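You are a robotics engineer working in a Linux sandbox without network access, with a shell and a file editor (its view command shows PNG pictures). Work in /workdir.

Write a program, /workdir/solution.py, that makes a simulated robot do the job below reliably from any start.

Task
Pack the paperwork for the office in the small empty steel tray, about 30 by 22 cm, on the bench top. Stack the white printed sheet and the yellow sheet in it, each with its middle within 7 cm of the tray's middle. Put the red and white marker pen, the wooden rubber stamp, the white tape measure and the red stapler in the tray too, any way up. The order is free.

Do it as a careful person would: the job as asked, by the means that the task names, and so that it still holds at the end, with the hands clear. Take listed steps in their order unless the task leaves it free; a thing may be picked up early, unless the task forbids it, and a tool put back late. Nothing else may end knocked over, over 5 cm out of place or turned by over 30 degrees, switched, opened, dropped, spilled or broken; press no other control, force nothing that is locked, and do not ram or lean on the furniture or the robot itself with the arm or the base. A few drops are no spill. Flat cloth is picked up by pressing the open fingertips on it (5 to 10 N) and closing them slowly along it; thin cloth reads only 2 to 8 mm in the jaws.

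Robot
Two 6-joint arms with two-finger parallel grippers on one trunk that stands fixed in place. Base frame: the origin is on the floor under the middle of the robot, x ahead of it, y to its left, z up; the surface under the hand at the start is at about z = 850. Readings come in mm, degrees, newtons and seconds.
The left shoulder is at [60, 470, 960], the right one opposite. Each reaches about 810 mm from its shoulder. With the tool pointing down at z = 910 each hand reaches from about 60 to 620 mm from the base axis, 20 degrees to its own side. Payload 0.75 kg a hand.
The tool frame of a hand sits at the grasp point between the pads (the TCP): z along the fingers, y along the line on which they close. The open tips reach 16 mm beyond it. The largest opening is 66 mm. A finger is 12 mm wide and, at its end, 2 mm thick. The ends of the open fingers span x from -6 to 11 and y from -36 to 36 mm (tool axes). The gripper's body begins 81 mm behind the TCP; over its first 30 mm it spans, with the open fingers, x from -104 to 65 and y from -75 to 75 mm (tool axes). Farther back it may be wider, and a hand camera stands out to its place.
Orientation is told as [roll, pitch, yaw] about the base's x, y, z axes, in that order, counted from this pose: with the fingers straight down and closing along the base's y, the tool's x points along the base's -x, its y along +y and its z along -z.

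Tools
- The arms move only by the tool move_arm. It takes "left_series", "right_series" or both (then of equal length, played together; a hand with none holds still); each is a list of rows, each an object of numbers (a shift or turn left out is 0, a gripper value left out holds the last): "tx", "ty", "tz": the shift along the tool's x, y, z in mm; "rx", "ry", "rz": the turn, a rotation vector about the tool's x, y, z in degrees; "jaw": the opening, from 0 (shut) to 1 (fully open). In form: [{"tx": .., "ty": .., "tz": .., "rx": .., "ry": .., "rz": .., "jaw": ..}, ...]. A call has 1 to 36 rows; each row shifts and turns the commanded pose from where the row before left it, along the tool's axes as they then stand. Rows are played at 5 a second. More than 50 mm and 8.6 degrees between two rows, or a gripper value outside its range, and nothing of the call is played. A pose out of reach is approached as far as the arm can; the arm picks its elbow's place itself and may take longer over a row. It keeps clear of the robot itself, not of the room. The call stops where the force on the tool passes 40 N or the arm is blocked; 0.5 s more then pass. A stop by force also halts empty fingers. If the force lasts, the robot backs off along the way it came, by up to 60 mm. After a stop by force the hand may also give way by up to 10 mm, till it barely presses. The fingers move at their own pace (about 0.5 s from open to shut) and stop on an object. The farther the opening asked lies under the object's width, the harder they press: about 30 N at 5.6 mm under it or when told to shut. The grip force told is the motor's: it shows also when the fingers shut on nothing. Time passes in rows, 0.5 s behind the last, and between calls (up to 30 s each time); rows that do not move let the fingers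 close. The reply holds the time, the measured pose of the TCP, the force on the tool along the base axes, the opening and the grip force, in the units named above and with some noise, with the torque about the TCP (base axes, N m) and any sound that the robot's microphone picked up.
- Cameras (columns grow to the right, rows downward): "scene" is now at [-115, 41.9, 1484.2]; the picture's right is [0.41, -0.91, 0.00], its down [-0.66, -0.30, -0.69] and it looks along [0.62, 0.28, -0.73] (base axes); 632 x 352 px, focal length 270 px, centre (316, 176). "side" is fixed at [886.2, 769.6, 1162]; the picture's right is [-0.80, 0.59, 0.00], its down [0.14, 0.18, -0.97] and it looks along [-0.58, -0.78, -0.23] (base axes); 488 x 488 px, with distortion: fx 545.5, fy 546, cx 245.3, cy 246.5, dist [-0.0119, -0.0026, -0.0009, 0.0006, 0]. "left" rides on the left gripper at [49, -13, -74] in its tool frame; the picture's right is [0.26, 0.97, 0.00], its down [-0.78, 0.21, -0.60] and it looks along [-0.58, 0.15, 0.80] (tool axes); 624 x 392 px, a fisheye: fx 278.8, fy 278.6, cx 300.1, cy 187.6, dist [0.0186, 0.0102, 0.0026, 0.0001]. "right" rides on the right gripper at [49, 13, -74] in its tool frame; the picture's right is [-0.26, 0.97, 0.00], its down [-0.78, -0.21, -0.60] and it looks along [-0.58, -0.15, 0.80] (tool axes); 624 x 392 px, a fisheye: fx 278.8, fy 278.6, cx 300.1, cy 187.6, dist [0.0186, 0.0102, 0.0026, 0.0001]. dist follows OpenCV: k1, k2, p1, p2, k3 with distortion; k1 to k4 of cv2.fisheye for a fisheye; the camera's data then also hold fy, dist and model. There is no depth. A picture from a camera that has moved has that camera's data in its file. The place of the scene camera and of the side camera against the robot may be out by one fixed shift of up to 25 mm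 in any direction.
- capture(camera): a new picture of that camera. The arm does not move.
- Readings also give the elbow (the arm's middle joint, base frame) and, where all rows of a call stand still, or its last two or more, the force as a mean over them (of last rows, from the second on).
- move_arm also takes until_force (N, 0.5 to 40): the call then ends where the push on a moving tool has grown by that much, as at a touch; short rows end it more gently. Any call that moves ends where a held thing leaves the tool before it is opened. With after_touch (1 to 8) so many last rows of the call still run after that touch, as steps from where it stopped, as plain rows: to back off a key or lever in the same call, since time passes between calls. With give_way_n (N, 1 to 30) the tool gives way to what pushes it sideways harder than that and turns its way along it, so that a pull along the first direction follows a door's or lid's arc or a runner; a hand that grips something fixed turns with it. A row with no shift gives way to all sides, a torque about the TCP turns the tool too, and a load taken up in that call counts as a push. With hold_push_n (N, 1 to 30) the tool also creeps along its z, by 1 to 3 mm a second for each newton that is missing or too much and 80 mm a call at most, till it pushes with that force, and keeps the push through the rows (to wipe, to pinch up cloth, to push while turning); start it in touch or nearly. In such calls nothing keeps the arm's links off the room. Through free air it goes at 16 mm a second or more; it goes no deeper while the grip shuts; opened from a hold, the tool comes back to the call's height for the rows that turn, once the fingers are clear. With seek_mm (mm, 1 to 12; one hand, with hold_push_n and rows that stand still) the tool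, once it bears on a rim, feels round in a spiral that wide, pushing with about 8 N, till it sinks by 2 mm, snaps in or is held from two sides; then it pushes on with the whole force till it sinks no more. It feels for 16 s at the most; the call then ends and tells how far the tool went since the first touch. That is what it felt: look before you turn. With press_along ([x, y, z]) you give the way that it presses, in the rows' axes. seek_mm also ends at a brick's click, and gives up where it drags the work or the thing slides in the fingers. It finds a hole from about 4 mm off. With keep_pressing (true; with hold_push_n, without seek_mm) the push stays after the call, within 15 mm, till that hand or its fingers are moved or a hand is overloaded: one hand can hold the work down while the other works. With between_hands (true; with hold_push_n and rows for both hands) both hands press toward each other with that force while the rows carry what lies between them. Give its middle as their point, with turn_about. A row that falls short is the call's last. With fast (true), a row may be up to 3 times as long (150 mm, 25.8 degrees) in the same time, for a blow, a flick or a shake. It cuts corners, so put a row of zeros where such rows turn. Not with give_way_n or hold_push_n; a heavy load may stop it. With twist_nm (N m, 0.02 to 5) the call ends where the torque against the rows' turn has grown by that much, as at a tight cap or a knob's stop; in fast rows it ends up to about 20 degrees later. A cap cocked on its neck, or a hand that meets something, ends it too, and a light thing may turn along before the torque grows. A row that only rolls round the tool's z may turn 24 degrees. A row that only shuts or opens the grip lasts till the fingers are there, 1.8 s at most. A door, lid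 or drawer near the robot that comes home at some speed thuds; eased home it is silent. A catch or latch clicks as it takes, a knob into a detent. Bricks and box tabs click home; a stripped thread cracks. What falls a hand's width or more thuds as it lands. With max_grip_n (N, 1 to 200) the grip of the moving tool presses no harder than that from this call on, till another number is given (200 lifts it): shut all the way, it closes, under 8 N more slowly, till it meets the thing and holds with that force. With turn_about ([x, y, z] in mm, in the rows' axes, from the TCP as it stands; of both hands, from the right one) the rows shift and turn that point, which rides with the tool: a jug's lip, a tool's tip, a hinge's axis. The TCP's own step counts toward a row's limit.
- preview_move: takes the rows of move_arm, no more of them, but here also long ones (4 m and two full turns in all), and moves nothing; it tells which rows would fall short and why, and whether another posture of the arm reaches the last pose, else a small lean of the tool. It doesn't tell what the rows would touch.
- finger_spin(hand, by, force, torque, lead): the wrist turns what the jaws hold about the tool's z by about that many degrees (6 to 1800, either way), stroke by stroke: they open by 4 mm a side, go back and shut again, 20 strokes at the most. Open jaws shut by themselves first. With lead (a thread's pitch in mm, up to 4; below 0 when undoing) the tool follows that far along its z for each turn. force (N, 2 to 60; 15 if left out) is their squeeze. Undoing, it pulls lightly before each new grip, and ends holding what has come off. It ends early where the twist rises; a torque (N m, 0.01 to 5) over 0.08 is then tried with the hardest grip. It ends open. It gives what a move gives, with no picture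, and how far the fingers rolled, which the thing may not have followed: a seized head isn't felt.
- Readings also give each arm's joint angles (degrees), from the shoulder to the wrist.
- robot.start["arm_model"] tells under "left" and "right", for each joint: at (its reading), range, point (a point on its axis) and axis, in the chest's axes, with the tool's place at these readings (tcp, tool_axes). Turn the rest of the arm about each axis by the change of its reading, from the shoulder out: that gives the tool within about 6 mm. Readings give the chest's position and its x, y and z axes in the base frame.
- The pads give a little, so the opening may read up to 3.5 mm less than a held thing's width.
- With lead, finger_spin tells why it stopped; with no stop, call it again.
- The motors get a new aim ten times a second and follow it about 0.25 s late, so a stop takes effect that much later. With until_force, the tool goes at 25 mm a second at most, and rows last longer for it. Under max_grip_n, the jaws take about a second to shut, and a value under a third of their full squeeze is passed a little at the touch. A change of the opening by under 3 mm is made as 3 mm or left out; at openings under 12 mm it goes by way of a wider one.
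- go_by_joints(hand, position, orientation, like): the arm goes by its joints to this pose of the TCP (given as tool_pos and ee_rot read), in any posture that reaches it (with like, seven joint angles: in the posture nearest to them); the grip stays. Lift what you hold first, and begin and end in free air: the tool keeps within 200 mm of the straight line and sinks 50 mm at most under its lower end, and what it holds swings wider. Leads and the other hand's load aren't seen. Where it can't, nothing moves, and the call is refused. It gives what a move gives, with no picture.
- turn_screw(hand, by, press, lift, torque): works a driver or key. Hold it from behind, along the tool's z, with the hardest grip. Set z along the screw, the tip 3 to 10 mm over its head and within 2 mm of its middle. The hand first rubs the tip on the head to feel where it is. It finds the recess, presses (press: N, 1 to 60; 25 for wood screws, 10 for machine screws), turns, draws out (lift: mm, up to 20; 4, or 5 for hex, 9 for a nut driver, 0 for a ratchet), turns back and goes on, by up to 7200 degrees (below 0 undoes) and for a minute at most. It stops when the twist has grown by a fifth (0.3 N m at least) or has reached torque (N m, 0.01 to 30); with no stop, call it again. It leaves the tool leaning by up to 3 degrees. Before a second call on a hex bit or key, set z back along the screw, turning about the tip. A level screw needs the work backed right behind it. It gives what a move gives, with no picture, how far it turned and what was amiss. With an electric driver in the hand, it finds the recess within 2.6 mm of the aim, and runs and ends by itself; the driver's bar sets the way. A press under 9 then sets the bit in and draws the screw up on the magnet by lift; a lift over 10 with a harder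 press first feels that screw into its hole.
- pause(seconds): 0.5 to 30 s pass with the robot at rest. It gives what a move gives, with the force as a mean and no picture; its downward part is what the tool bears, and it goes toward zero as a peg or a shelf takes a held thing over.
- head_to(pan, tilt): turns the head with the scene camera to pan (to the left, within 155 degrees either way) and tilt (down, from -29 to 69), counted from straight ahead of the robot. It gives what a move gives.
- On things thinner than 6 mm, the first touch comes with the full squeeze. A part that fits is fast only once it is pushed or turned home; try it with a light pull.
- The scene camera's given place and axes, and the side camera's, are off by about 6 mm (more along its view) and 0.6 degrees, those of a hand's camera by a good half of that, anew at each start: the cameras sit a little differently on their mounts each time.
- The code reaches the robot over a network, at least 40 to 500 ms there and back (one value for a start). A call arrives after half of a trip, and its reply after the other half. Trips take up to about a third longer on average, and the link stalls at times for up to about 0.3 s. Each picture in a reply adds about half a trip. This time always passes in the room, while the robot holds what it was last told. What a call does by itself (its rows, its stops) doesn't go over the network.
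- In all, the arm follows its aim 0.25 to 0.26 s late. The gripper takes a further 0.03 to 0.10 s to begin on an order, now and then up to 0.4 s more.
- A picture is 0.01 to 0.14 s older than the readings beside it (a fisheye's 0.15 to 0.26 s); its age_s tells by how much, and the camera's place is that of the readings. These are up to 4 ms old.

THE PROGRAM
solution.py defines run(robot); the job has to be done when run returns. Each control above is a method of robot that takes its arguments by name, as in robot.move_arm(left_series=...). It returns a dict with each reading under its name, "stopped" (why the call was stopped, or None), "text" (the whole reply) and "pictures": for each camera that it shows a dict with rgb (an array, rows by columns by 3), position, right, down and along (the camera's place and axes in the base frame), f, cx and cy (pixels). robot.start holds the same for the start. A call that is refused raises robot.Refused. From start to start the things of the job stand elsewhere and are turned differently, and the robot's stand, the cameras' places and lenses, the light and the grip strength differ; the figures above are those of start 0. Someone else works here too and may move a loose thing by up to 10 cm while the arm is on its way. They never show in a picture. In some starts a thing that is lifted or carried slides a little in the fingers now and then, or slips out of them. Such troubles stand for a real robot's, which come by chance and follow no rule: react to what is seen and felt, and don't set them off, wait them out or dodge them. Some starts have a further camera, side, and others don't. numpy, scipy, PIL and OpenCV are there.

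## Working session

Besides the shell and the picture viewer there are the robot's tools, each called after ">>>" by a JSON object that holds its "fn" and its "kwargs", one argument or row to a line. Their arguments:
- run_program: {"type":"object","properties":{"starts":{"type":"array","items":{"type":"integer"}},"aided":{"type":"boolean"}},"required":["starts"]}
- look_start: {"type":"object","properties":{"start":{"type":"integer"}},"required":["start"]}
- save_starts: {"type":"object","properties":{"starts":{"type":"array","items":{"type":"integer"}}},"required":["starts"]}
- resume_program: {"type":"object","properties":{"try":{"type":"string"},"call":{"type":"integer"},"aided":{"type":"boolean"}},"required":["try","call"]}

Start 0 reads:
t: 0.0
left_tool_pos: [414.3, 356.8, 1092.4]
left_ee_rot: [0.3, 0.6, -0.1]
left_contact_force: [-0.9, -0.4, 0.2]
left_wrist_torque: [-0.04, -0.04, -0.02]
left_width: 65.9
left_grip_force: 0.0
left_joint angles: [17.8, 3.3, 0.0, 79.9, -0.1, 97.6, 17.7]
left_elbow: [133.0, 447.0, 1255.9]
right_tool_pos: [288.8, -24.2, 1051.2]
right_ee_rot: [-0.9, 0.5, 0.1]
right_contact_force: [0.2, 1.0, 1.6]
right_wrist_torque: [-0.03, -0.02, 0.01]
right_width: 65.9
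right_grip_force: 0.1
right_joint angles: [62.8, 33.1, 0.0, 43.0, 0.1, 105.0, 62.7]
right_elbow: [157.9, -279.9, 1179.0]
chest position: [-0.2, 0.0, 960.0]
chest axes: [[1.0, 0.0, 0.0], [0.0, 1.0, 0.0], [0.0, 0.0, 1.0]]
head pan, tilt: [24.5, 46.7]
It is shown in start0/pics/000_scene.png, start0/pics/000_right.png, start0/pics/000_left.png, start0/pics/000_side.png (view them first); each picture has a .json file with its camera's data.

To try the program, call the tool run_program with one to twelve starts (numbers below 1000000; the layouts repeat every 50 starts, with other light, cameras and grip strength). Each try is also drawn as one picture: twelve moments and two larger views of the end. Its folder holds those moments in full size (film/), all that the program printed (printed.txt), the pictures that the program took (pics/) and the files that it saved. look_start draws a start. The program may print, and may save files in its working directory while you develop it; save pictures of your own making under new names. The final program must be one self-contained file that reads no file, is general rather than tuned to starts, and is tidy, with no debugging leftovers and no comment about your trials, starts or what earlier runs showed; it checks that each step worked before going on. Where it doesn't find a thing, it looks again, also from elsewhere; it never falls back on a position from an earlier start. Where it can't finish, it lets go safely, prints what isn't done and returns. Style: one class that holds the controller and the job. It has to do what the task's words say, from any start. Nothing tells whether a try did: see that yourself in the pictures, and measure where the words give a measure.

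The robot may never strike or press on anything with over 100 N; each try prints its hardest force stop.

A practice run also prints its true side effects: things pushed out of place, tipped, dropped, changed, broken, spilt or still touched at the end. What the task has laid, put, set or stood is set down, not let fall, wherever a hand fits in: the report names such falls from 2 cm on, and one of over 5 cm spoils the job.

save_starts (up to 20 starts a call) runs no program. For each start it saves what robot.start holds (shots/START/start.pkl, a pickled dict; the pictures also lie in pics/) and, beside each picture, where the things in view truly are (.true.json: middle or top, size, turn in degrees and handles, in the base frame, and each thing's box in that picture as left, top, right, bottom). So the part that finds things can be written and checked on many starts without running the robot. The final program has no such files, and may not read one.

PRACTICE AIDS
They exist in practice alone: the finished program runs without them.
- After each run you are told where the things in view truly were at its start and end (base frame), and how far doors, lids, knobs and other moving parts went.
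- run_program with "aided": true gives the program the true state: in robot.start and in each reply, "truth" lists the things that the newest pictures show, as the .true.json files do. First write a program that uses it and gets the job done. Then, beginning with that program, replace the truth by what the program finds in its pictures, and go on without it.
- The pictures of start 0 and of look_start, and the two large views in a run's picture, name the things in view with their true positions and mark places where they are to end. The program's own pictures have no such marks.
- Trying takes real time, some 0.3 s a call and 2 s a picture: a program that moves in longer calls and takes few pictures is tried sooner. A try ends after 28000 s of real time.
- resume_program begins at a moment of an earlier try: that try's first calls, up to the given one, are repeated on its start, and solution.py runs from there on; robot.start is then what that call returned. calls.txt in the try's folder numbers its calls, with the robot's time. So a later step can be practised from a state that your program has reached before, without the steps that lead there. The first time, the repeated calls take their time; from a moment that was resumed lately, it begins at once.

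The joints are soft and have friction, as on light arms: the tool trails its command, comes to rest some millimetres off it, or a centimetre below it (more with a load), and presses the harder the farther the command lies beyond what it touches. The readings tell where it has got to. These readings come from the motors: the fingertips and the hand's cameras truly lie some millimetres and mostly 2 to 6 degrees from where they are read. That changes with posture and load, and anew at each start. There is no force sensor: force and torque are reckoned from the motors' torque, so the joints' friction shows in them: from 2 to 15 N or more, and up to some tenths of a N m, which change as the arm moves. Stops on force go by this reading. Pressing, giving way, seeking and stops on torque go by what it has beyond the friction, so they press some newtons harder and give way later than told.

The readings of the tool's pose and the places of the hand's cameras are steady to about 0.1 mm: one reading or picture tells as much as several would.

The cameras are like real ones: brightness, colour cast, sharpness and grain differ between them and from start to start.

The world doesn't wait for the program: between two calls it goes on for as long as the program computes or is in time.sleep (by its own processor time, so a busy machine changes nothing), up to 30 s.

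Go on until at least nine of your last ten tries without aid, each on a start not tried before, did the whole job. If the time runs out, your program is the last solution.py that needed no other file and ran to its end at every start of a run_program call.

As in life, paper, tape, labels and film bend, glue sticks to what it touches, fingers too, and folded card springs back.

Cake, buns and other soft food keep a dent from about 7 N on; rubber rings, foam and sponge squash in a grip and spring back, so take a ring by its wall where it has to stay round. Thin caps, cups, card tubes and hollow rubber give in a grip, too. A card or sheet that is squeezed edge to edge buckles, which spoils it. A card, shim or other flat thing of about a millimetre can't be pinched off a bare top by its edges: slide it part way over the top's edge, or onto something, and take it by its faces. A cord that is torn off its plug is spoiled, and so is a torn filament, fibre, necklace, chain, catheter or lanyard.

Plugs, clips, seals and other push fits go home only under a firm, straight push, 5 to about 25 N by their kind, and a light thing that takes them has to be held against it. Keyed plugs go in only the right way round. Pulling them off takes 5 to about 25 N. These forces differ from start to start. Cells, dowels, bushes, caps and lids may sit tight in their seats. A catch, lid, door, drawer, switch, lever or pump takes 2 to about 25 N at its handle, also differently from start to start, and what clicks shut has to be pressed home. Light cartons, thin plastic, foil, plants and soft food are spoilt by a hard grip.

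```bash
cd /workdir; ls -laR . | head -50; cat start0/pics/*.json; nproc; python3 -V; pip list 2>/dev/null
```

```text
.:
total 16
drwxr-xr-x  4 agent agent 4096 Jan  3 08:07 .
drwxr-xr-x 22 root  root  4096 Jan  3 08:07 ..
drwxr-xr-x  2 agent agent 4096 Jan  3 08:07 pics
drwxr-xr-x  3 agent agent 4096 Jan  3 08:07 start0

./pics:
total 8
drwxr-xr-x 2 agent agent 4096 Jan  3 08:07 .
drwxr-xr-x 4 agent agent 4096 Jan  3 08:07 ..

./start0:
total 12
drwxr-xr-x 3 agent agent 4096 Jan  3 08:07 .
drwxr-xr-x 4 agent agent 4096 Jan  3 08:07 ..
drwxr-xr-x 2 agent agent 4096 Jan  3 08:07 pics

./start0/pics:
total 1396
drwxr-xr-x 2 agent agent   4096 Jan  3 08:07 .
drwxr-xr-x 3 agent agent   4096 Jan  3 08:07 ..
-rw-r--r-- 1 agent agent    270 Jan  1  1970 000_left.json
-rw-r--r-- 1 agent agent 328422 Jan  1  1970 000_left.png
-rw-r--r-- 1 agent agent    270 Jan  1  1970 000_right.json
-rw-r--r-- 1 agent agent 337248 Jan  1  1970 000_right.png
-rw-r--r-- 1 agent agent    194 Jan  1  1970 000_scene.json
-rw-r--r-- 1 agent agent 349327 Jan  1  1970 000_scene.png
-rw-r--r-- 1 agent agent    274 Jan  1  1970 000_side.json
-rw-r--r-- 1 agent agent 377510 Jan  1  1970 000_side.png
{"position": [365.5, 345.1, 1165.7], "right": [-0.2549, 0.967, 0.0077], "down": [0.7825, 0.2015, 0.5891], "along": [0.5681, 0.1562, -0.8081], "f": 278.8, "cx": 300.1, "cy": 187.6, "fy": 278.6, "dist": [0.0186, 0.0102, 0.0026, 0.0001], "model": "fisheye", "age_s": 0.204}{"position": [239.7, -9.3, 1126.2], "right": [0.2544, 0.967, -0.0176], "down": [0.7818, -0.195, 0.5922], "along": [0.5692, -0.1645, -0.8055], "f": 278.8, "cx": 300.1, "cy": 187.6, "fy": 278.6, "dist": [0.0186, 0.0102, 0.0026, 0.0001], "model": "fisheye", "age_s": 0.233}{"position": [-115.0, 41.9, 1484.2], "right": [0.4144, -0.9101, 0.0], "down":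 [-0.6625, -0.3017, -0.6856], "along": [0.624, 0.2841, -0.728], "f": 270.1, "cx": 316.0, "cy": 176.0, "age_s": 0.033}{"position": [886.2, 769.6, 1162.0], "right": [-0.8041, 0.5946, 0.0], "down": [0.1351, 0.1827, -0.9738], "along": [-0.579, -0.783, -0.2272], "f": 545.5, "cx": 245.3, "cy": 246.5, "fy": 546.0, "dist": [-0.0119, -0.0026, -0.0009, 0.0006, 0], "model": "radial", "age_s": 0.018}2
Python 3.13.15
```

View /workdir/start0/pics/000_scene.png

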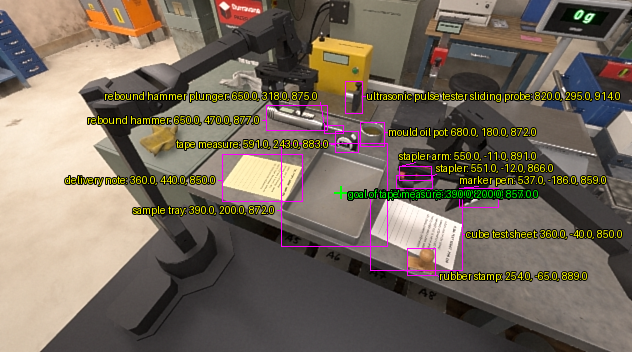

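View /workdir/start0/pics/000_right.png

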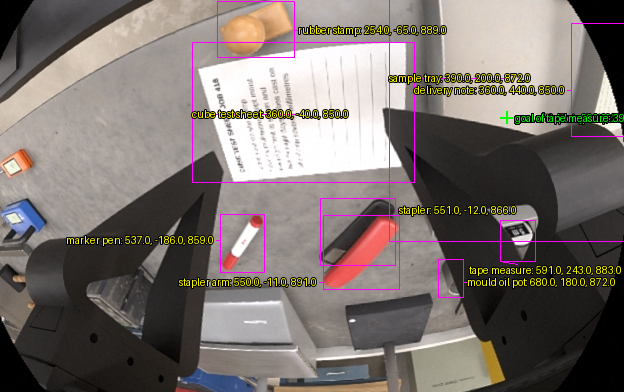

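View /workdir/start0/pics/000_left.png

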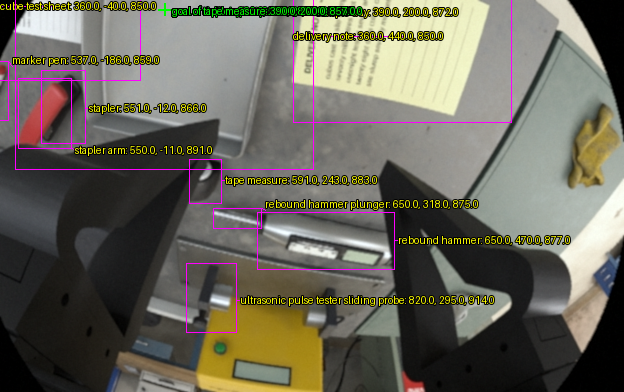

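View /workdir/start0/pics/000_side.png

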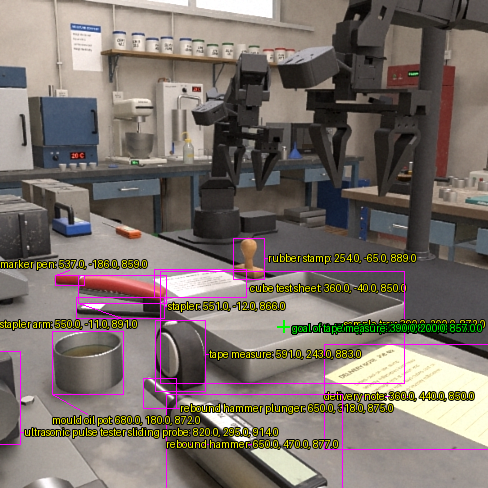

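>>> {"fn": "save_starts", "kwargs": {
  "starts": [0,1,2,3,4,5,6,7,8,9,10,11,12,13,14,15,16,17,18,19]
}}

```text
shots/0: start.pkl, pics/000_scene.true.json, pics/000_right.true.json, pics/000_left.true.json, pics/000_side.true.json
shots/1: start.pkl, pics/000_scene.true.json, pics/000_right.true.json, pics/000_left.true.json, pics/000_side.true.json
shots/2: start.pkl, pics/000_scene.true.json, pics/000_right.true.json, pics/000_left.true.json, pics/000_side.true.json
shots/3: start.pkl, pics/000_scene.true.json, pics/000_right.true.json, pics/000_left.true.json, pics/000_side.true.json
shots/4: start.pkl, pics/000_scene.true.json, pics/000_right.true.json, pics/000_left.true.json, pics/000_side.true.json
shots/5: start.pkl, pics/000_scene.true.json, pics/000_right.true.json, pics/000_left.true.json, pics/000_side.true.json
shots/6: start.pkl, pics/000_scene.true.json, pics/000_right.true.json, pics/000_left.true.json, pics/000_side.true.json
shots/7: start.pkl, pics/000_scene.true.json, pics/000_right.true.json, pics/000_left.true.json, pics/000_side.true.json
shots/8: start.pkl, pics/000_scene.true.json, pics/000_right.true.json, pics/000_left.true.json, pics/000_side.true.json
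shots/9: start.pkl, pics/000_scene.true.json, pics/000_right.true.json, pics/000_left.true.json, pics/000_side.true.json
shots/10: start.pkl, pics/000_scene.true.json, pics/000_right.true.json, pics/000_left.true.json, pics/000_side.true.json
shots/11: start.pkl, pics/000_scene.true.json, pics/000_right.true.json, pics/000_left.true.json, pics/000_side.true.json
shots/12: start.pkl, pics/000_scene.true.json, pics/000_right.true.json, pics/000_left.true.json, pics/000_side.true.json
shots/13: start.pkl, pics/000_scene.true.json, pics/000_right.true.json, pics/000_left.true.json, pics/000_side.true.json
shots/14: start.pkl, pics/000_scene.true.json, pics/000_right.true.json, pics/000_left.true.json, pics/000_side.true.json
shots/15: start.pkl, pics/000_scene.true.json, pics/000_right.true.json, pics/000_left.true.json, pics/000_side.true.json
shots/16: start.pkl, pics/000_scene.true.json, pics/000_right.true.json, pics/000_left.true.json, pics/000_side.true.json
shots/17: start.pkl, pics/000_scene.true.json, pics/000_right.true.json, pics/000_left.true.json, pics/000_side.true.json
shots/18: start.pkl, pics/000_scene.true.json, pics/000_right.true.json, pics/000_left.true.json, pics/000_side.true.json
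shots/19: start.pkl, pics/000_scene.true.json, pics/000_right.true.json, pics/000_left.true.json, pics/000_side.true.json
```

```bash
cd /workdir; ls -R shots/0; cat shots/0/pics/000_scene.true.json; python3 -c "
import pickle
d=pickle.load(open('shots/0/start.pkl','rb'))
for k,v in d.items():
    if k=='pictures':
        for c,p in v.items():
            print(c,{a:(b if a!='rgb' else b.shape) for a,b in p.items()})
    else: print(k,':',v)
import cv2, scipy, numpy, PIL
print(cv2.__version__, scipy.__version__, numpy.__version__, PIL.__version__)
"; python3 -c "import sklearn" ; python3 -c "import torch"; python3 -c "import matplotlib"; python3 -c "import mujoco"; which gcc g++; free -g
```

```text
shots/0:
pics
start.pkl

shots/0/pics:
000_left.json
000_left.png
000_left.true.json
000_right.json
000_right.png
000_right.true.json
000_scene.json
000_scene.png
000_scene.true.json
000_side.json
000_side.png
000_side.true.json
{"time_s": 0.0, "things": [{"name": "cube test sheet", "centre": [360.0, -40.0, 850.0], "corners": [[443.0, 58.0, 850.0], [295.0, 71.0, 850.0], [277.0, -138.0, 850.0], [425.0, -151.0, 850.0]], "top_z": 851.0, "own_corners": [[443.0, 58.0, 850.0], [295.0, 71.0, 850.0], [277.0, -138.0, 850.0], [425.0, -151.0, 850.0]], "lies_open": 1.0, "box": [370, 196, 462, 270]}, {"name": "sample tray", "centre": [390.0, 200.0, 872.0], "size": [300.0, 220.0, 45.0], "yaw": 0.0, "tilt": 0, "foot_top_z": [850.0, 895.0], "box": [281, 143, 387, 246]}, {"name": "delivery note", "centre": [360.0, 440.0, 850.0], "corners": [[446.0, 345.0, 850.0], [421.0, 553.0, 850.0], [274.0, 535.0, 850.0], [299.0, 327.0, 850.0]], "top_z": 851.0, "own_corners": [[421.0, 553.0, 850.0], [274.0, 535.0, 850.0], [299.0, 327.0, 850.0], [446.0, 345.0, 850.0]], "lies_open": 1.0, "box": [222, 154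, 302, 201]}, {"name": "marker pen", "centre": [537.0, -186.0, 859.0], "size": [135.0, 20.0, 18.0], "yaw": -43.0, "tilt": 0, "foot_top_z": [850.0, 868.0], "box": [459, 188, 498, 207]}, {"name": "rubber stamp", "centre": [254.0, -65.0, 889.0], "size": [62.0, 32.0, 78.0], "yaw": -82.0, "tilt": 0, "foot_top_z": [850.0, 928.0], "handles": [[254.0, -65.0, 911.0]], "box": [407, 248, 435, 275]}, {"name": "stapler", "centre": [551.0, -12.0, 866.0], "size": [150.0, 38.0, 32.0], "yaw": 137.0, "tilt": 0, "foot_top_z": [850.0, 882.0], "box": [396, 175, 432, 188]}, {"name": "tape measure", "centre": [591.0, 243.0, 883.0], "size": [72.0, 32.0, 67.0], "yaw": -91.0, "tilt": 1, "foot_top_z": [850.0, 917.0], "box": [335, 131, 358, 152]}, {"name": "stapler arm", "centre": [550.0, -11.0, 891.0], "handles": [[580.0, -39.0, 906.0]], "moves": "turns", "axis": [0.68, 0.73, 0.0], "pivot": [508.0, 28.0, 874.0], "now": -0.0, "shut_open": [0.0, 9.0], "box": [399, 166, 431, 180]}, {"name": "rebound hammer plunger", "centre": [650.0, 318.0, 875.0], "moves": "slides", "axis": [0.0, 1.0, 0.0], "now": -0.0, "shut_open": [0.0, 60.0], "box": [324, 125, 343, 133]}, {"name": "rebound hammer", "centre": [650.0, 470.0, 877.0], "size": [240.0, 52.0, 54.0], "yaw": -90.0, "tilt": 0, "foot_top_z": [850.0, 903.0], "box": [266, 105, 327, 130]}, {"name": "mould oil pot", "centre": [680.0, 180.0, 872.0], "size": [80.0, 80.0, 45.0], "yaw": -90.0, "tilt": 0, "foot_top_z": [850.0, 895.0], "box": [360, 122, 384, 146]}, {"name": "ultrasonic pulse tester sliding probe", "centre": [820.0, 295.0, 914.0], "handles": [[820.0, 285.0, 974.0]], "moves": "slides", "axis": [0.0, 1.0, 0.0], "now": 0.0, "shut_open": [0.0, 46.0], "box": [345, 81, 362, 113]}]}stopped : None
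text : t: 0.0
left_tool_pos: [414.3, 356.8, 1092.4]
left_ee_rot: [0.3, 0.6, -0.1]
left_contact_force: [-0.9, -0.4, 0.2]
left_wrist_torque: [-0.04, -0.04, -0.02]
left_width: 65.9
left_grip_force: 0.0
left_joint angles: [17.8, 3.3, 0.0, 79.9, -0.1, 97.6, 17.7]
left_elbow: [133.0, 447.0, 1255.9]
right_tool_pos: [288.8, -24.2, 1051.2]
right_ee_rot: [-0.9, 0.5, 0.1]
right_contact_force: [0.2, 1.0, 1.6]
right_wrist_torque: [-0.03, -0.02, 0.01]
right_width: 65.9
right_grip_force: 0.1
right_joint angles: [62.8, 33.1, 0.0, 43.0, 0.1, 105.0, 62.7]
right_elbow: [157.9, -279.9, 1179.0]
chest position: [-0.2, 0.0, 960.0]
chest axes: [[1.0, 0.0, 0.0], [0.0, 1.0, 0.0], [0.0, 0.0, 1.0]]
head pan, tilt: [24.5, 46.7]
t : 0.0
left_tool_pos : [414.3, 356.8, 1092.4]
left_ee_rot : [0.3, 0.6, -0.1]
left_contact_force : [-0.9, -0.4, 0.2]
left_wrist_torque : [-0.04, -0.04, -0.02]
left_width : 65.9
left_grip_force : 0.0
left_joint angles : [17.8, 3.3, 0.0, 79.9, -0.1, 97.6, 17.7]
left_elbow : [133.0, 447.0, 1255.9]
right_tool_pos : [288.8, -24.2, 1051.2]
right_ee_rot : [-0.9, 0.5, 0.1]
right_contact_force : [0.2, 1.0, 1.6]
right_wrist_torque : [-0.03, -0.02, 0.01]
right_width : 65.9
right_grip_force : 0.1
right_joint angles : [62.8, 33.1, 0.0, 43.0, 0.1, 105.0, 62.7]
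right_elbow : [157.9, -279.9, 1179.0]
chest position : [-0.2, 0.0, 960.0]
chest axes : [[1.0, 0.0, 0.0], [0.0, 1.0, 0.0], [0.0, 0.0, 1.0]]
head pan, tilt : [24.5, 46.7]
scene {'position': array([-115. ,   41.9, 1484.2]), 'right': array([ 0.4144, -0.9101,  0.    ]), 'down': array([-0.6625, -0.3017, -0.6856]), 'along': array([ 0.624 ,  0.2841, -0.728 ]), 'f': 270.1, 'cx': 316.0, 'cy': 176.0, 'age_s': 0.033, 'rgb': (352, 632, 3)}
right {'position': array([ 239.7,   -9.3, 1126.2]), 'right': array([ 0.2544,  0.967 , -0.0176]), 'down': array([ 0.7818, -0.195 ,  0.5922]), 'along': array([ 0.5692, -0.1645, -0.8055]), 'f': 278.8, 'cx': 300.1, 'cy': 187.6, 'fy': 278.6, 'dist': array([0.0186, 0.0102, 0.0026, 0.0001]), 'model': 'fisheye', 'age_s': 0.233, 'rgb': (392, 624, 3)}
left {'position': array([ 365.5,  345.1, 1165.7]), 'right': array([-0.2549,  0.967 ,  0.0077]), 'down': array([0.7825, 0.2015, 0.5891]), 'along': array([ 0.5681,  0.1562, -0.8081]), 'f': 278.8, 'cx': 300.1, 'cy': 187.6, 'fy': 278.6, 'dist': array([0.0186, 0.0102, 0.0026, 0.0001]), 'model': 'fisheye', 'age_s': 0.204, 'rgb': (392, 624, 3)}
side {'position': array([ 886.2,  769.6, 1162. ]), 'right': array([-0.8041,  0.5946,  0.    ]), 'down': array([ 0.1351,  0.1827, -0.9738]), 'along': array([-0.579 , -0.783 , -0.2272]), 'f': 545.5, 'cx': 245.3, 'cy': 246.5, 'fy': 546.0, 'dist': array([-0.0119, -0.0026, -0.0009,  0.0006,  0.    ]), 'model': 'radial', 'age_s': 0.018, 'rgb': (488, 488, 3)}
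arm_model : {'left': {'at': [17.79, 3.26, 0.0, 79.89, -0.11, 97.56, 17.65], 'range': [[-175.0, 175.0], [-104.0, 70.0], [0.0, 0.0], [2.0, 178.0], [-175.0, 175.0], [-105.0, 126.0], [-175.0, 175.0]], 'point': [[60.0, 470.0, -48.0], [60.0, 470.0, 0.0], [60.0, 470.0, 0.0], [132.9, 446.6, 296.1], [321.9, 386.0, 320.0], [416.5, 355.6, 331.9], [415.3, 356.2, 227.1]], 'axis': [[0.0, 0.0, -1.0], [0.3055, 0.9522, 0.0], [0.0, 0.0, 0.0], [0.3055, 0.9522, 0.0], [-0.9454, 0.3033, -0.1192], [0.3053, 0.9523, 0.002], [0.0113, -0.0057, 0.9999]], 'slides': [False, False, False, False, False, False, False], 'tcp': [414.3, 356.8, 132.2], 'tool_axes': [[-0.9999, 0.0013, 0.0105], [0.0013, 1.0, 0.0057], [-0.0105, 0.0057, -0.9999]]}, 'right': {'at': [62.83, 33.09, 0.0, 42.98, 0.08, 104.97, 62.74], 'range': [[-175.0, 175.0], [-104.0, 70.0], [0.0, 0.0], [2.0, 178.0], [-175.0, 175.0], [-105.0, 126.0], [-175.0, 175.0]], 'point': [[60.0, -470.0, -48.1], [60.0, -470.0, 0.0], [60.0, -470.0, 0.0], [157.6, -279.9, 218.8], [246.2, -107.2, 267.0], [290.5, -20.9, 291.1], [289.5, -22.5, 186.4]], 'axis': [[0.0, 0.0, 1.0], [-0.8897, 0.4566, 0.0], [0.0, 0.0, 0.0], [-0.8897, 0.4566, 0.0], [0.4432, 0.8635, 0.2408], [-0.8898, 0.4563, 0.0014], [-0.0095, -0.0154, -0.9998]], 'slides': [False, False, False, False, False, False, False], 'tcp': [288.7, -23.9, 91.4], 'tool_axes': [[-1.0, -0.0012, 0.0087], [-0.0013, 0.9999, -0.0153], [-0.0087, -0.0154, -0.9998]]}}
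4.12.0 1.16.1 2.3.5 12.3.0
               total        used        free      shared  buff/cache   available
Mem:               3           0           3           0           0           3
Swap:              0           0           0Traceback (most recent call last):
  File "<string>", line 1, in <module>
    import sklearn
ModuleNotFoundError: No module named 'sklearn'
Traceback (most recent call last):
  File "<string>", line 1, in <module>
    import torch
ModuleNotFoundError: No module named 'torch'
Traceback (most recent call last):
  File "<string>", line 1, in <module>
    import matplotlib
ModuleNotFoundError: No module named 'matplotlib'
which: no gcc in (/usr/local/sbin:/usr/local/bin:/usr/sbin:/usr/bin:/sbin:/bin)
which: no g++ in (/usr/local/sbin:/usr/local/bin:/usr/sbin:/usr/bin:/sbin:/bin)
```

```bash
cd /workdir; mkdir -p tools view; cat > tools/truth.py <<'E'
import json,glob,sys,pickle
for s in map(int,sys.argv[1:]):
    th={}
    for f in glob.glob(f'shots/{s}/pics/*.true.json'):
        for t in json.load(open(f))['things']: th[t['name']]=t
    d=pickle.load(open(f'shots/{s}/start.pkl','rb'))
    print('==',s,list(d['pictures']),d['left_tool_pos'],d['right_tool_pos'],d['chest position'],d['head pan, tilt'],d['pictures']['scene']['position'],d['pictures']['scene']['f'],d['pictures']['scene']['rgb'].shape,d['pictures']['left']['rgb'].shape,d['pictures']['left']['f'])
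    for n in sorted(th):
        t=th[n]
        if 'moves' in t: continue
        print('   ',n,t['centre'],t.get('size'),t.get('yaw'),t.get('tilt'),[c[:2] for c in t['corners']] if 'corners' in t else '')
E
python3 tools/truth.py $(seq 0 19)
```

```text
== 0 ['scene', 'right', 'left', 'side'] [414.3, 356.8, 1092.4] [288.8, -24.2, 1051.2] [-0.2, 0.0, 960.0] [24.5, 46.7] [-115.    41.9 1484.2] 270.1 (352, 632, 3) (392, 624, 3) 278.8
    cube test sheet [360.0, -40.0, 850.0] None None None [[443.0, 58.0], [295.0, 71.0], [277.0, -138.0], [425.0, -151.0]]
    delivery note [360.0, 440.0, 850.0] None None None [[446.0, 345.0], [421.0, 553.0], [274.0, 535.0], [299.0, 327.0]]
    marker pen [537.0, -186.0, 859.0] [135.0, 20.0, 18.0] -43.0 0 
    mould oil pot [680.0, 180.0, 872.0] [80.0, 80.0, 45.0] -90.0 0 
    rebound hammer [650.0, 470.0, 877.0] [240.0, 52.0, 54.0] -90.0 0 
    rubber stamp [254.0, -65.0, 889.0] [62.0, 32.0, 78.0] -82.0 0 
    sample tray [390.0, 200.0, 872.0] [300.0, 220.0, 45.0] 0.0 0 
    stapler [551.0, -12.0, 866.0] [150.0, 38.0, 32.0] 137.0 0 
    tape measure [591.0, 243.0, 883.0] [72.0, 32.0, 67.0] -91.0 1 
== 1 ['scene', 'right', 'left', 'side'] [279.8, 217.5, 1157.4] [285.5, -52.0, 1072.4] [0.1, -0.1, 959.8] [6.0, 58.3] [-122.7    8.9 1465.3] 225.3 (352, 632, 3) (392, 624, 3) 278.8
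    cube test sheet [360.0, -40.0, 850.0] None None None [[443.0, 58.0], [295.0, 71.0], [277.0, -138.0], [425.0, -151.0]]
    delivery note [360.0, 440.0, 850.0] None None None [[446.0, 345.0], [421.0, 553.0], [274.0, 535.0], [299.0, 327.0]]
    marker pen [416.0, -230.0, 859.0] [135.0, 20.0, 18.0] -136.0 0 
    rubber stamp [287.0, -229.0, 889.0] [62.0, 32.0, 78.0] 79.0 0 
    sample tray [390.0, 200.0, 872.0] [300.0, 220.0, 45.0] 0.0 0 
    stapler [607.0, -15.0, 866.0] [150.0, 38.0, 32.0] -90.0 0 
    tape measure [552.0, 370.0, 883.0] [72.0, 32.0, 67.0] 42.0 1 
== 2 ['scene', 'right', 'left', 'side'] [356.8, 218.5, 1054.6] [286.7, -44.3, 1052.1] [0.1, -0.1, 960.0] [22.1, 51.7] [-119.5   35.6 1475.7] 244.7 (352, 632, 3) (392, 624, 3) 278.8
    cube test sheet [360.0, -40.0, 850.0] None None None [[443.0, 58.0], [295.0, 71.0], [277.0, -138.0], [425.0, -151.0]]
    delivery note [360.0, 440.0, 850.0] None None None [[446.0, 345.0], [421.0, 553.0], [274.0, 535.0], [299.0, 327.0]]
    marker pen [473.0, -265.0, 859.0] [135.0, 20.0, 18.0] -47.0 0 
    mould oil pot [680.0, 180.0, 872.0] [80.0, 80.0, 45.0] -90.0 0 
    rebound hammer [650.0, 470.0, 877.0] [240.0, 52.0, 54.0] -90.0 0 
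    rubber stamp [289.0, -179.0, 889.0] [62.0, 32.0, 78.0] -1.0 0 
    sample tray [390.0, 200.0, 872.0] [300.0, 220.0, 45.0] 0.0 0 
    stapler [530.0, -99.0, 866.0] [150.0, 38.0, 32.0] -174.0 0 
    tape measure [596.0, 212.0, 883.0] [72.0, 32.0, 67.0] 100.0 1 
== 3 ['scene', 'right', 'left', 'side'] [264.3, 120.5, 1105.6] [328.5, -132.3, 1053.8] [-0.1, 0.1, 959.9] [10.1, 47.1] [-108.    17.7 1483.4] 231.7 (352, 632, 3) (392, 624, 3) 278.8
    cube test sheet [360.0, -90.0, 850.0] None None None [[443.0, 8.0], [295.0, 21.0], [277.0, -188.0], [425.0, -201.0]]
    delivery note [360.0, 390.0, 850.0] None None None [[446.0, 295.0], [421.0, 503.0], [274.0, 485.0], [299.0, 277.0]]
    marker pen [507.0, -277.0, 859.0] [135.0, 20.0, 18.0] -117.0 0 
    rubber stamp [263.0, -362.0, 889.0] [62.0, 32.0, 78.0] -67.0 0 
    sample tray [390.0, 150.0, 872.0] [300.0, 220.0, 45.0] 0.0 0 
    stapler [523.0, -141.0, 866.0] [150.0, 38.0, 32.0] -10.0 0 
    tape measure [490.0, 330.0, 883.0] [72.0, 32.0, 67.0] 55.0 1 
== 4 ['scene', 'right', 'left', 'side'] [276.0, 89.6, 1052.6] [266.5, -115.1, 1106.7] [0.0, -0.2, 960.1] [-0.2, 51.6] [-1.1240e+02 -3.0000e-01  1.4758e+03] 221.2 (352, 632, 3) (392, 624, 3) 278.8
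    cube test sheet [360.0, -140.0, 850.0] None None None [[443.0, -42.0], [295.0, -29.0], [277.0, -238.0], [425.0, -251.0]]
    delivery note [360.0, 340.0, 850.0] None None None [[446.0, 245.0], [421.0, 453.0], [274.0, 435.0], [299.0, 227.0]]
    marker pen [434.0, -409.0, 859.0] [135.0, 20.0, 18.0] 70.0 0 
    mould oil pot [680.0, 80.0, 872.0] [80.0, 80.0, 45.0] -90.0 0 
    rubber stamp [301.0, -287.0, 889.0] [62.0, 32.0, 78.0] 130.0 0 
    sample tray [390.0, 100.0, 872.0] [300.0, 220.0, 45.0] 0.0 0 
    stapler [591.0, -146.0, 866.0] [150.0, 38.0, 32.0] 116.0 0 
    tape measure [581.0, 188.0, 883.0] [72.0, 32.0, 67.0] -95.0 1 
== 5 ['scene', 'right', 'left', 'side'] [263.7, 121.2, 1091.7] [321.4, -149.5, 1053.6] [0.1, -0.0, 960.2] [13.3, 42.3] [-103.5   24.4 1492.2] 285.7 (352, 632, 3) (392, 624, 3) 278.8
    cube test sheet [410.0, -90.0, 850.0] None None None [[493.0, 8.0], [345.0, 21.0], [327.0, -188.0], [475.0, -201.0]]
    delivery note [410.0, 390.0, 850.0] None None None [[496.0, 295.0], [471.0, 503.0], [324.0, 485.0], [349.0, 277.0]]
    marker pen [581.0, -308.0, 859.0] [135.0, 20.0, 18.0] 13.0 0 
    rubber stamp [338.0, -262.0, 889.0] [62.0, 32.0, 78.0] -70.0 0 
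    sample tray [440.0, 150.0, 872.0] [300.0, 220.0, 45.0] 0.0 0 
    stapler [678.0, -137.0, 866.0] [150.0, 38.0, 32.0] -172.0 0 
    tape measure [749.0, 217.0, 883.0] [72.0, 32.0, 67.0] 28.0 1 
== 6 ['scene', 'right', 'left', 'side'] [260.9, 127.5, 1107.0] [280.4, -72.8, 1052.0] [-0.2, -0.1, 960.0] [7.7, 41.9] [-101.3   14.2 1492.8] 282.0 (352, 632, 3) (392, 624, 3) 278.8
    cube test sheet [360.0, -90.0, 850.0] None None None [[443.0, 8.0], [295.0, 21.0], [277.0, -188.0], [425.0, -201.0]]
    delivery note [360.0, 390.0, 850.0] None None None [[446.0, 295.0], [421.0, 503.0], [274.0, 485.0], [299.0, 277.0]]
    marker pen [524.0, -263.0, 859.0] [135.0, 20.0, 18.0] -30.0 0 
    rubber stamp [295.0, -238.0, 889.0] [62.0, 32.0, 78.0] -47.0 0 
    sample tray [390.0, 150.0, 872.0] [300.0, 220.0, 45.0] 0.0 0 
    stapler [530.0, -128.0, 866.0] [150.0, 38.0, 32.0] -179.0 0 
    tape measure [577.0, 370.0, 883.0] [72.0, 32.0, 67.0] 62.0 1 
== 7 ['scene', 'right', 'left', 'side'] [323.5, 144.9, 1054.4] [328.4, -132.6, 1052.8] [0.1, -0.0, 959.9] [18.7, 44.4] [-108.6   33.3 1488.2] 228.8 (352, 632, 3) (392, 624, 3) 278.8
    cube test sheet [360.0, -90.0, 850.0] None None None [[443.0, 8.0], [295.0, 21.0], [277.0, -188.0], [425.0, -201.0]]
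    delivery note [360.0, 390.0, 850.0] None None None [[446.0, 295.0], [421.0, 503.0], [274.0, 485.0], [299.0, 277.0]]
    marker pen [451.0, -326.0, 859.0] [135.0, 20.0, 18.0] 125.0 0 
    mould oil pot [680.0, 130.0, 872.0] [80.0, 80.0, 45.0] -90.0 0 
    rubber stamp [335.0, -269.0, 889.0] [62.0, 32.0, 78.0] -64.0 0 
    sample tray [390.0, 150.0, 872.0] [300.0, 220.0, 45.0] 0.0 0 
    stapler [591.0, -237.0, 866.0] [150.0, 38.0, 32.0] 74.0 0 
    tape measure [541.0, 350.0, 883.0] [72.0, 32.0, 67.0] 75.0 1 
== 8 ['scene', 'right', 'left', 'side'] [267.1, 112.7, 1084.1] [330.1, -128.0, 1053.6] [-0.1, 0.3, 960.0] [14.0, 42.5] [-104.1   25.6 1491.9] 226.8 (352, 632, 3) (392, 624, 3) 278.8
    cube test sheet [360.0, -140.0, 850.0] None None None [[443.0, -42.0], [295.0, -29.0], [277.0, -238.0], [425.0, -251.0]]
    delivery note [360.0, 340.0, 850.0] None None None [[446.0, 245.0], [421.0, 453.0], [274.0, 435.0], [299.0, 227.0]]
    marker pen [564.0, -324.0, 859.0] [135.0, 20.0, 18.0] 107.0 0 
    rubber stamp [341.0, -311.0, 889.0] [62.0, 32.0, 78.0] 81.0 0 
    sample tray [471.0, 103.0, 872.0] [300.0, 220.0, 45.0] -1.0 0 
    stapler [669.0, -172.0, 866.0] [150.0, 38.0, 32.0] -150.0 0 
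    tape measure [565.0, 283.0, 883.0] [72.0, 32.0, 67.0] 49.0 1 
== 9 ['scene', 'right', 'left', 'side'] [314.0, 165.4, 1053.9] [269.3, -107.7, 1085.2] [-0.1, 0.0, 960.0] [5.9, 43.3] [-102.4   10.8 1490.4] 292.6 (352, 632, 3) (392, 624, 3) 278.8
    cube test sheet [360.0, -90.0, 850.0] None None None [[443.0, 8.0], [295.0, 21.0], [277.0, -188.0], [425.0, -201.0]]
    delivery note [360.0, 390.0, 850.0] None None None [[446.0, 295.0], [421.0, 503.0], [274.0, 485.0], [299.0, 277.0]]
    marker pen [568.0, -239.0, 859.0] [135.0, 20.0, 18.0] -52.0 0 
    mould oil pot [680.0, 130.0, 872.0] [80.0, 80.0, 45.0] -90.0 0 
    rubber stamp [287.0, -353.0, 889.0] [62.0, 32.0, 78.0] 35.0 0 
    sample tray [390.0, 150.0, 872.0] [300.0, 220.0, 45.0] 0.0 0 
    stapler [623.0, -49.0, 866.0] [150.0, 38.0, 32.0] -30.0 0 
    tape measure [597.0, 231.0, 883.0] [72.0, 32.0, 67.0] -36.0 1 
== 10 ['scene', 'right', 'left', 'side'] [320.4, 151.3, 1054.2] [276.6, -87.7, 1052.3] [0.1, 0.1, 959.9] [6.6, 57.1] [-120.9    9.9 1467.1] 248.3 (352, 632, 3) (392, 624, 3) 278.8
    cube test sheet [410.0, -90.0, 850.0] None None None [[493.0, 8.0], [345.0, 21.0], [327.0, -188.0], [475.0, -201.0]]
    delivery note [410.0, 390.0, 850.0] None None None [[496.0, 295.0], [471.0, 503.0], [324.0, 485.0], [349.0, 277.0]]
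    marker pen [442.0, -278.0, 859.0] [135.0, 20.0, 18.0] 3.0 0 
    rubber stamp [443.0, -330.0, 889.0] [62.0, 32.0, 78.0] -177.0 0 
    sample tray [440.0, 150.0, 872.0] [300.0, 220.0, 45.0] 0.0 0 
    stapler [665.0, -115.0, 866.0] [150.0, 38.0, 32.0] 170.0 0 
    tape measure [629.0, 357.0, 883.0] [72.0, 32.0, 67.0] -68.0 1 
== 11 ['scene', 'right', 'left', 'side'] [333.0, 120.6, 1053.9] [322.0, -147.0, 1054.0] [-0.1, 0.1, 959.9] [-4.9, 43.3] [-102.3   -9.  1490.2] 271.2 (352, 632, 3) (392, 624, 3) 278.8
    cube test sheet [410.0, -140.0, 850.0] None None None [[493.0, -42.0], [345.0, -29.0], [327.0, -238.0], [475.0, -251.0]]
    delivery note [410.0, 340.0, 850.0] None None None [[496.0, 245.0], [471.0, 453.0], [324.0, 435.0], [349.0, 227.0]]
    marker pen [544.0, -370.0, 859.0] [135.0, 20.0, 18.0] 154.0 0 
    mould oil pot [730.0, 80.0, 872.0] [80.0, 80.0, 45.0] -90.0 0 
    rubber stamp [388.0, -390.0, 889.0] [62.0, 32.0, 78.0] 82.0 0 
    sample tray [399.0, 94.0, 872.0] [300.0, 220.0, 45.0] -2.0 0 
    stapler [669.0, -159.0, 866.0] [150.0, 38.0, 32.0] -158.0 0 
    tape measure [589.0, 193.0, 883.0] [72.0, 32.0, 67.0] -98.0 1 
== 12 ['scene', 'right', 'left', 'side'] [319.5, 154.1, 1053.2] [275.5, -90.6, 1053.8] [-0.1, 0.2, 959.8] [6.5, 46.4] [-106.2   11.5 1484.7] 210.3 (352, 632, 3) (392, 624, 3) 278.8
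    cube test sheet [410.0, -40.0, 850.0] None None None [[493.0, 58.0], [345.0, 71.0], [327.0, -138.0], [475.0, -151.0]]
    delivery note [410.0, 440.0, 850.0] None None None [[496.0, 345.0], [471.0, 553.0], [324.0, 535.0], [349.0, 327.0]]
    marker pen [518.0, -326.0, 859.0] [135.0, 20.0, 18.0] -16.0 0 
    mould oil pot [730.0, 180.0, 872.0] [80.0, 80.0, 45.0] -90.0 0 
    rubber stamp [382.0, -281.0, 889.0] [62.0, 32.0, 78.0] 168.0 0 
    sample tray [440.0, 200.0, 872.0] [300.0, 220.0, 45.0] 0.0 0 
    stapler [573.0, -107.0, 866.0] [150.0, 38.0, 32.0] 171.0 0 
    tape measure [641.0, 243.0, 883.0] [72.0, 32.0, 67.0] -90.0 1 
== 13 ['scene', 'right', 'left', 'side'] [284.4, 56.2, 1052.2] [308.3, -174.4, 1120.1] [0.2, -0.1, 959.8] [-5.9, 51.0] [-112.1   -9.8 1476.7] 225.1 (352, 632, 3) (392, 624, 3) 278.8
    cube test sheet [360.0, -190.0, 850.0] None None None [[443.0, -92.0], [295.0, -79.0], [277.0, -288.0], [425.0, -301.0]]
    delivery note [360.0, 290.0, 850.0] None None None [[446.0, 195.0], [421.0, 403.0], [274.0, 385.0], [299.0, 177.0]]
    marker pen [565.0, -419.0, 859.0] [135.0, 20.0, 18.0] -69.0 0 
    mould oil pot [680.0, 30.0, 872.0] [80.0, 80.0, 45.0] -90.0 0 
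    rubber stamp [295.0, -378.0, 889.0] [62.0, 32.0, 78.0] 51.0 0 
    sample tray [390.0, 50.0, 872.0] [300.0, 220.0, 45.0] 0.0 0 
    stapler [636.0, -143.0, 866.0] [150.0, 38.0, 32.0] -21.0 0 
    tape measure [558.0, 214.0, 883.0] [72.0, 32.0, 67.0] -143.0 1 
== 14 ['scene', 'right', 'left', 'side'] [347.0, 234.3, 1054.1] [282.0, -67.8, 1053.5] [0.2, -0.0, 960.1] [1.5, 55.8] [-118.4    2.4 1469.1] 215.8 (352, 632, 3) (392, 624, 3) 278.8
    cube test sheet [360.0, -40.0, 850.0] None None None [[443.0, 58.0], [295.0, 71.0], [277.0, -138.0], [425.0, -151.0]]
    delivery note [360.0, 440.0, 850.0] None None None [[446.0, 345.0], [421.0, 553.0], [274.0, 535.0], [299.0, 327.0]]
    marker pen [402.0, -314.0, 859.0] [135.0, 20.0, 18.0] -151.0 0 
    mould oil pot [680.0, 180.0, 872.0] [80.0, 80.0, 45.0] -90.0 0 
    rebound hammer [650.0, 470.0, 877.0] [240.0, 52.0, 54.0] -90.0 0 
    rubber stamp [358.0, -218.0, 889.0] [62.0, 32.0, 78.0] -125.0 0 
    sample tray [390.0, 200.0, 872.0] [300.0, 220.0, 45.0] 0.0 0 
    stapler [593.0, -200.0, 866.0] [150.0, 38.0, 32.0] -115.0 0 
    tape measure [710.0, 305.0, 883.0] [72.0, 32.0, 67.0] -159.0 1 
== 15 ['scene', 'right', 'left', 'side'] [275.8, 90.6, 1053.4] [265.6, -117.8, 1095.7] [0.1, -0.1, 960.2] [0.8, 46.8] [-1.0610e+02  1.4000e+00  1.4841e+03] 270.8 (352, 632, 3) (392, 624, 3) 278.8
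    cube test sheet [360.0, -140.0, 850.0] None None None [[443.0, -42.0], [295.0, -29.0], [277.0, -238.0], [425.0, -251.0]]
    delivery note [360.0, 340.0, 850.0] None None None [[446.0, 245.0], [421.0, 453.0], [274.0, 435.0], [299.0, 227.0]]
    marker pen [561.0, -312.0, 859.0] [135.0, 20.0, 18.0] 66.0 0 
    mould oil pot [680.0, 80.0, 872.0] [80.0, 80.0, 45.0] -90.0 0 
    rubber stamp [448.0, -297.0, 889.0] [62.0, 32.0, 78.0] 156.0 0 
    sample tray [390.0, 100.0, 872.0] [300.0, 220.0, 45.0] 0.0 0 
    stapler [587.0, -134.0, 866.0] [150.0, 38.0, 32.0] 42.0 0 
    tape measure [685.0, 175.0, 883.0] [72.0, 32.0, 67.0] -75.0 1 
== 16 ['scene', 'right', 'left', 'side'] [390.8, 275.5, 1053.2] [275.4, -92.3, 1078.1] [0.1, 0.1, 960.0] [-3.6, 40.2] [ -98.8   -6.7 1496.1] 209.9 (352, 632, 3) (392, 624, 3) 278.8
    cube test sheet [410.0, -90.0, 850.0] None None None [[493.0, 8.0], [345.0, 21.0], [327.0, -188.0], [475.0, -201.0]]
    delivery note [410.0, 390.0, 850.0] None None None [[496.0, 295.0], [471.0, 503.0], [324.0, 485.0], [349.0, 277.0]]
    marker pen [514.0, -328.0, 859.0] [135.0, 20.0, 18.0] 21.0 0 
    mould oil pot [730.0, 130.0, 872.0] [80.0, 80.0, 45.0] -90.0 0 
    rebound hammer [700.0, 420.0, 877.0] [240.0, 52.0, 54.0] -90.0 0 
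    rubber stamp [405.0, -275.0, 889.0] [62.0, 32.0, 78.0] 61.0 0 
    sample tray [440.0, 150.0, 872.0] [300.0, 220.0, 45.0] 0.0 0 
    stapler [604.0, -5.0, 866.0] [150.0, 38.0, 32.0] 172.0 0 
    tape measure [617.0, 379.0, 883.0] [72.0, 32.0, 67.0] -139.0 1 
== 17 ['scene', 'right', 'left', 'side'] [281.6, 70.9, 1052.5] [381.1, -254.3, 1054.3] [0.1, -0.1, 960.1] [0.1, 52.3] [-1.1340e+02  2.0000e-01  1.4746e+03] 271.3 (352, 632, 3) (392, 624, 3) 278.8
    cube test sheet [360.0, -190.0, 850.0] None None None [[443.0, -92.0], [295.0, -79.0], [277.0, -288.0], [425.0, -301.0]]
    delivery note [360.0, 290.0, 850.0] None None None [[446.0, 195.0], [421.0, 403.0], [274.0, 385.0], [299.0, 177.0]]
    marker pen [516.0, -422.0, 859.0] [135.0, 20.0, 18.0] -135.0 0 
    mould oil pot [680.0, 30.0, 872.0] [80.0, 80.0, 45.0] -90.0 0 
    rubber stamp [327.0, -364.0, 889.0] [62.0, 32.0, 78.0] 151.0 0 
    sample tray [344.0, 51.0, 872.0] [300.0, 220.0, 45.0] -178.0 0 
    stapler [670.0, -168.0, 866.0] [150.0, 38.0, 32.0] -2.0 0 
    tape measure [518.0, 243.0, 883.0] [72.0, 32.0, 67.0] 180.0 1 
== 18 ['scene', 'right', 'left', 'side'] [324.0, 143.7, 1053.5] [271.8, -102.4, 1096.8] [-0.1, -0.2, 960.1] [-0.5, 44.2] [-1.0300e+02 -9.0000e-01  1.4886e+03] 244.4 (352, 632, 3) (392, 624, 3) 278.8
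    cube test sheet [360.0, -90.0, 850.0] None None None [[443.0, 8.0], [295.0, 21.0], [277.0, -188.0], [425.0, -201.0]]
    delivery note [360.0, 390.0, 850.0] None None None [[446.0, 295.0], [421.0, 503.0], [274.0, 485.0], [299.0, 277.0]]
    marker pen [560.0, -272.0, 859.0] [135.0, 20.0, 18.0] 114.0 0 
    mould oil pot [680.0, 130.0, 872.0] [80.0, 80.0, 45.0] -90.0 0 
    rubber stamp [367.0, -275.0, 889.0] [62.0, 32.0, 78.0] -176.0 0 
    sample tray [390.0, 150.0, 872.0] [300.0, 220.0, 45.0] 0.0 0 
    stapler [594.0, -118.0, 866.0] [150.0, 38.0, 32.0] 23.0 0 
    tape measure [589.0, 212.0, 883.0] [72.0, 32.0, 67.0] 106.0 1 
== 19 ['scene', 'right', 'left', 'side'] [306.6, 179.1, 1094.2] [281.9, -68.1, 1052.2] [0.4, 0.2, 960.1] [-0.1, 42.0] [-1.0050e+02 -1.0000e-01  1.4926e+03] 268.4 (352, 632, 3) (392, 624, 3) 278.8
    cube test sheet [360.0, -40.0, 850.0] None None None [[443.0, 58.0], [295.0, 71.0], [277.0, -138.0], [425.0, -151.0]]
    delivery note [360.0, 440.0, 850.0] None None None [[446.0, 345.0], [421.0, 553.0], [274.0, 535.0], [299.0, 327.0]]
    marker pen [501.0, -268.0, 859.0] [135.0, 20.0, 18.0] 18.0 0 
    mould oil pot [680.0, 180.0, 872.0] [80.0, 80.0, 45.0] -90.0 0 
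    rubber stamp [332.0, -346.0, 889.0] [62.0, 32.0, 78.0] 116.0 0 
    sample tray [390.0, 200.0, 872.0] [300.0, 220.0, 45.0] 0.0 0 
    stapler [641.0, 0.0, 866.0] [150.0, 38.0, 32.0] -173.0 0 
    tape measure [588.0, 269.0, 883.0] [72.0, 32.0, 67.0] 64.0 1 
```

```bash
cd /workdir; cat > tools/mont.py <<'E'
import pickle,sys,cv2,numpy as np
cam=sys.argv[1]; cols=int(sys.argv[2]); ims=[]
for s in sys.argv[3:]:
    d=pickle.load(open(f'shots/{s}/start.pkl','rb'))
    im=d['pictures'][cam]['rgb'][:,:,::-1].copy()
    cv2.putText(im,s,(5,20),0,0.7,(0,255,0),2); ims.append(im)
h=max(i.shape[0] for i in ims);w=max(i.shape[1] for i in ims)
rows=(len(ims)+cols-1)//cols
o=np.zeros((rows*h,cols*w,3),np.uint8)
for k,i in enumerate(ims): o[k//cols*h:k//cols*h+i.shape[0],k%cols*w:k%cols*w+i.shape[1]]=i
cv2.imwrite('view/m.png',o)
E
python3 tools/mont.py scene 3 0 1 2 3 4 5 6 7 8 9 10 11
```

```text
(no output)
```

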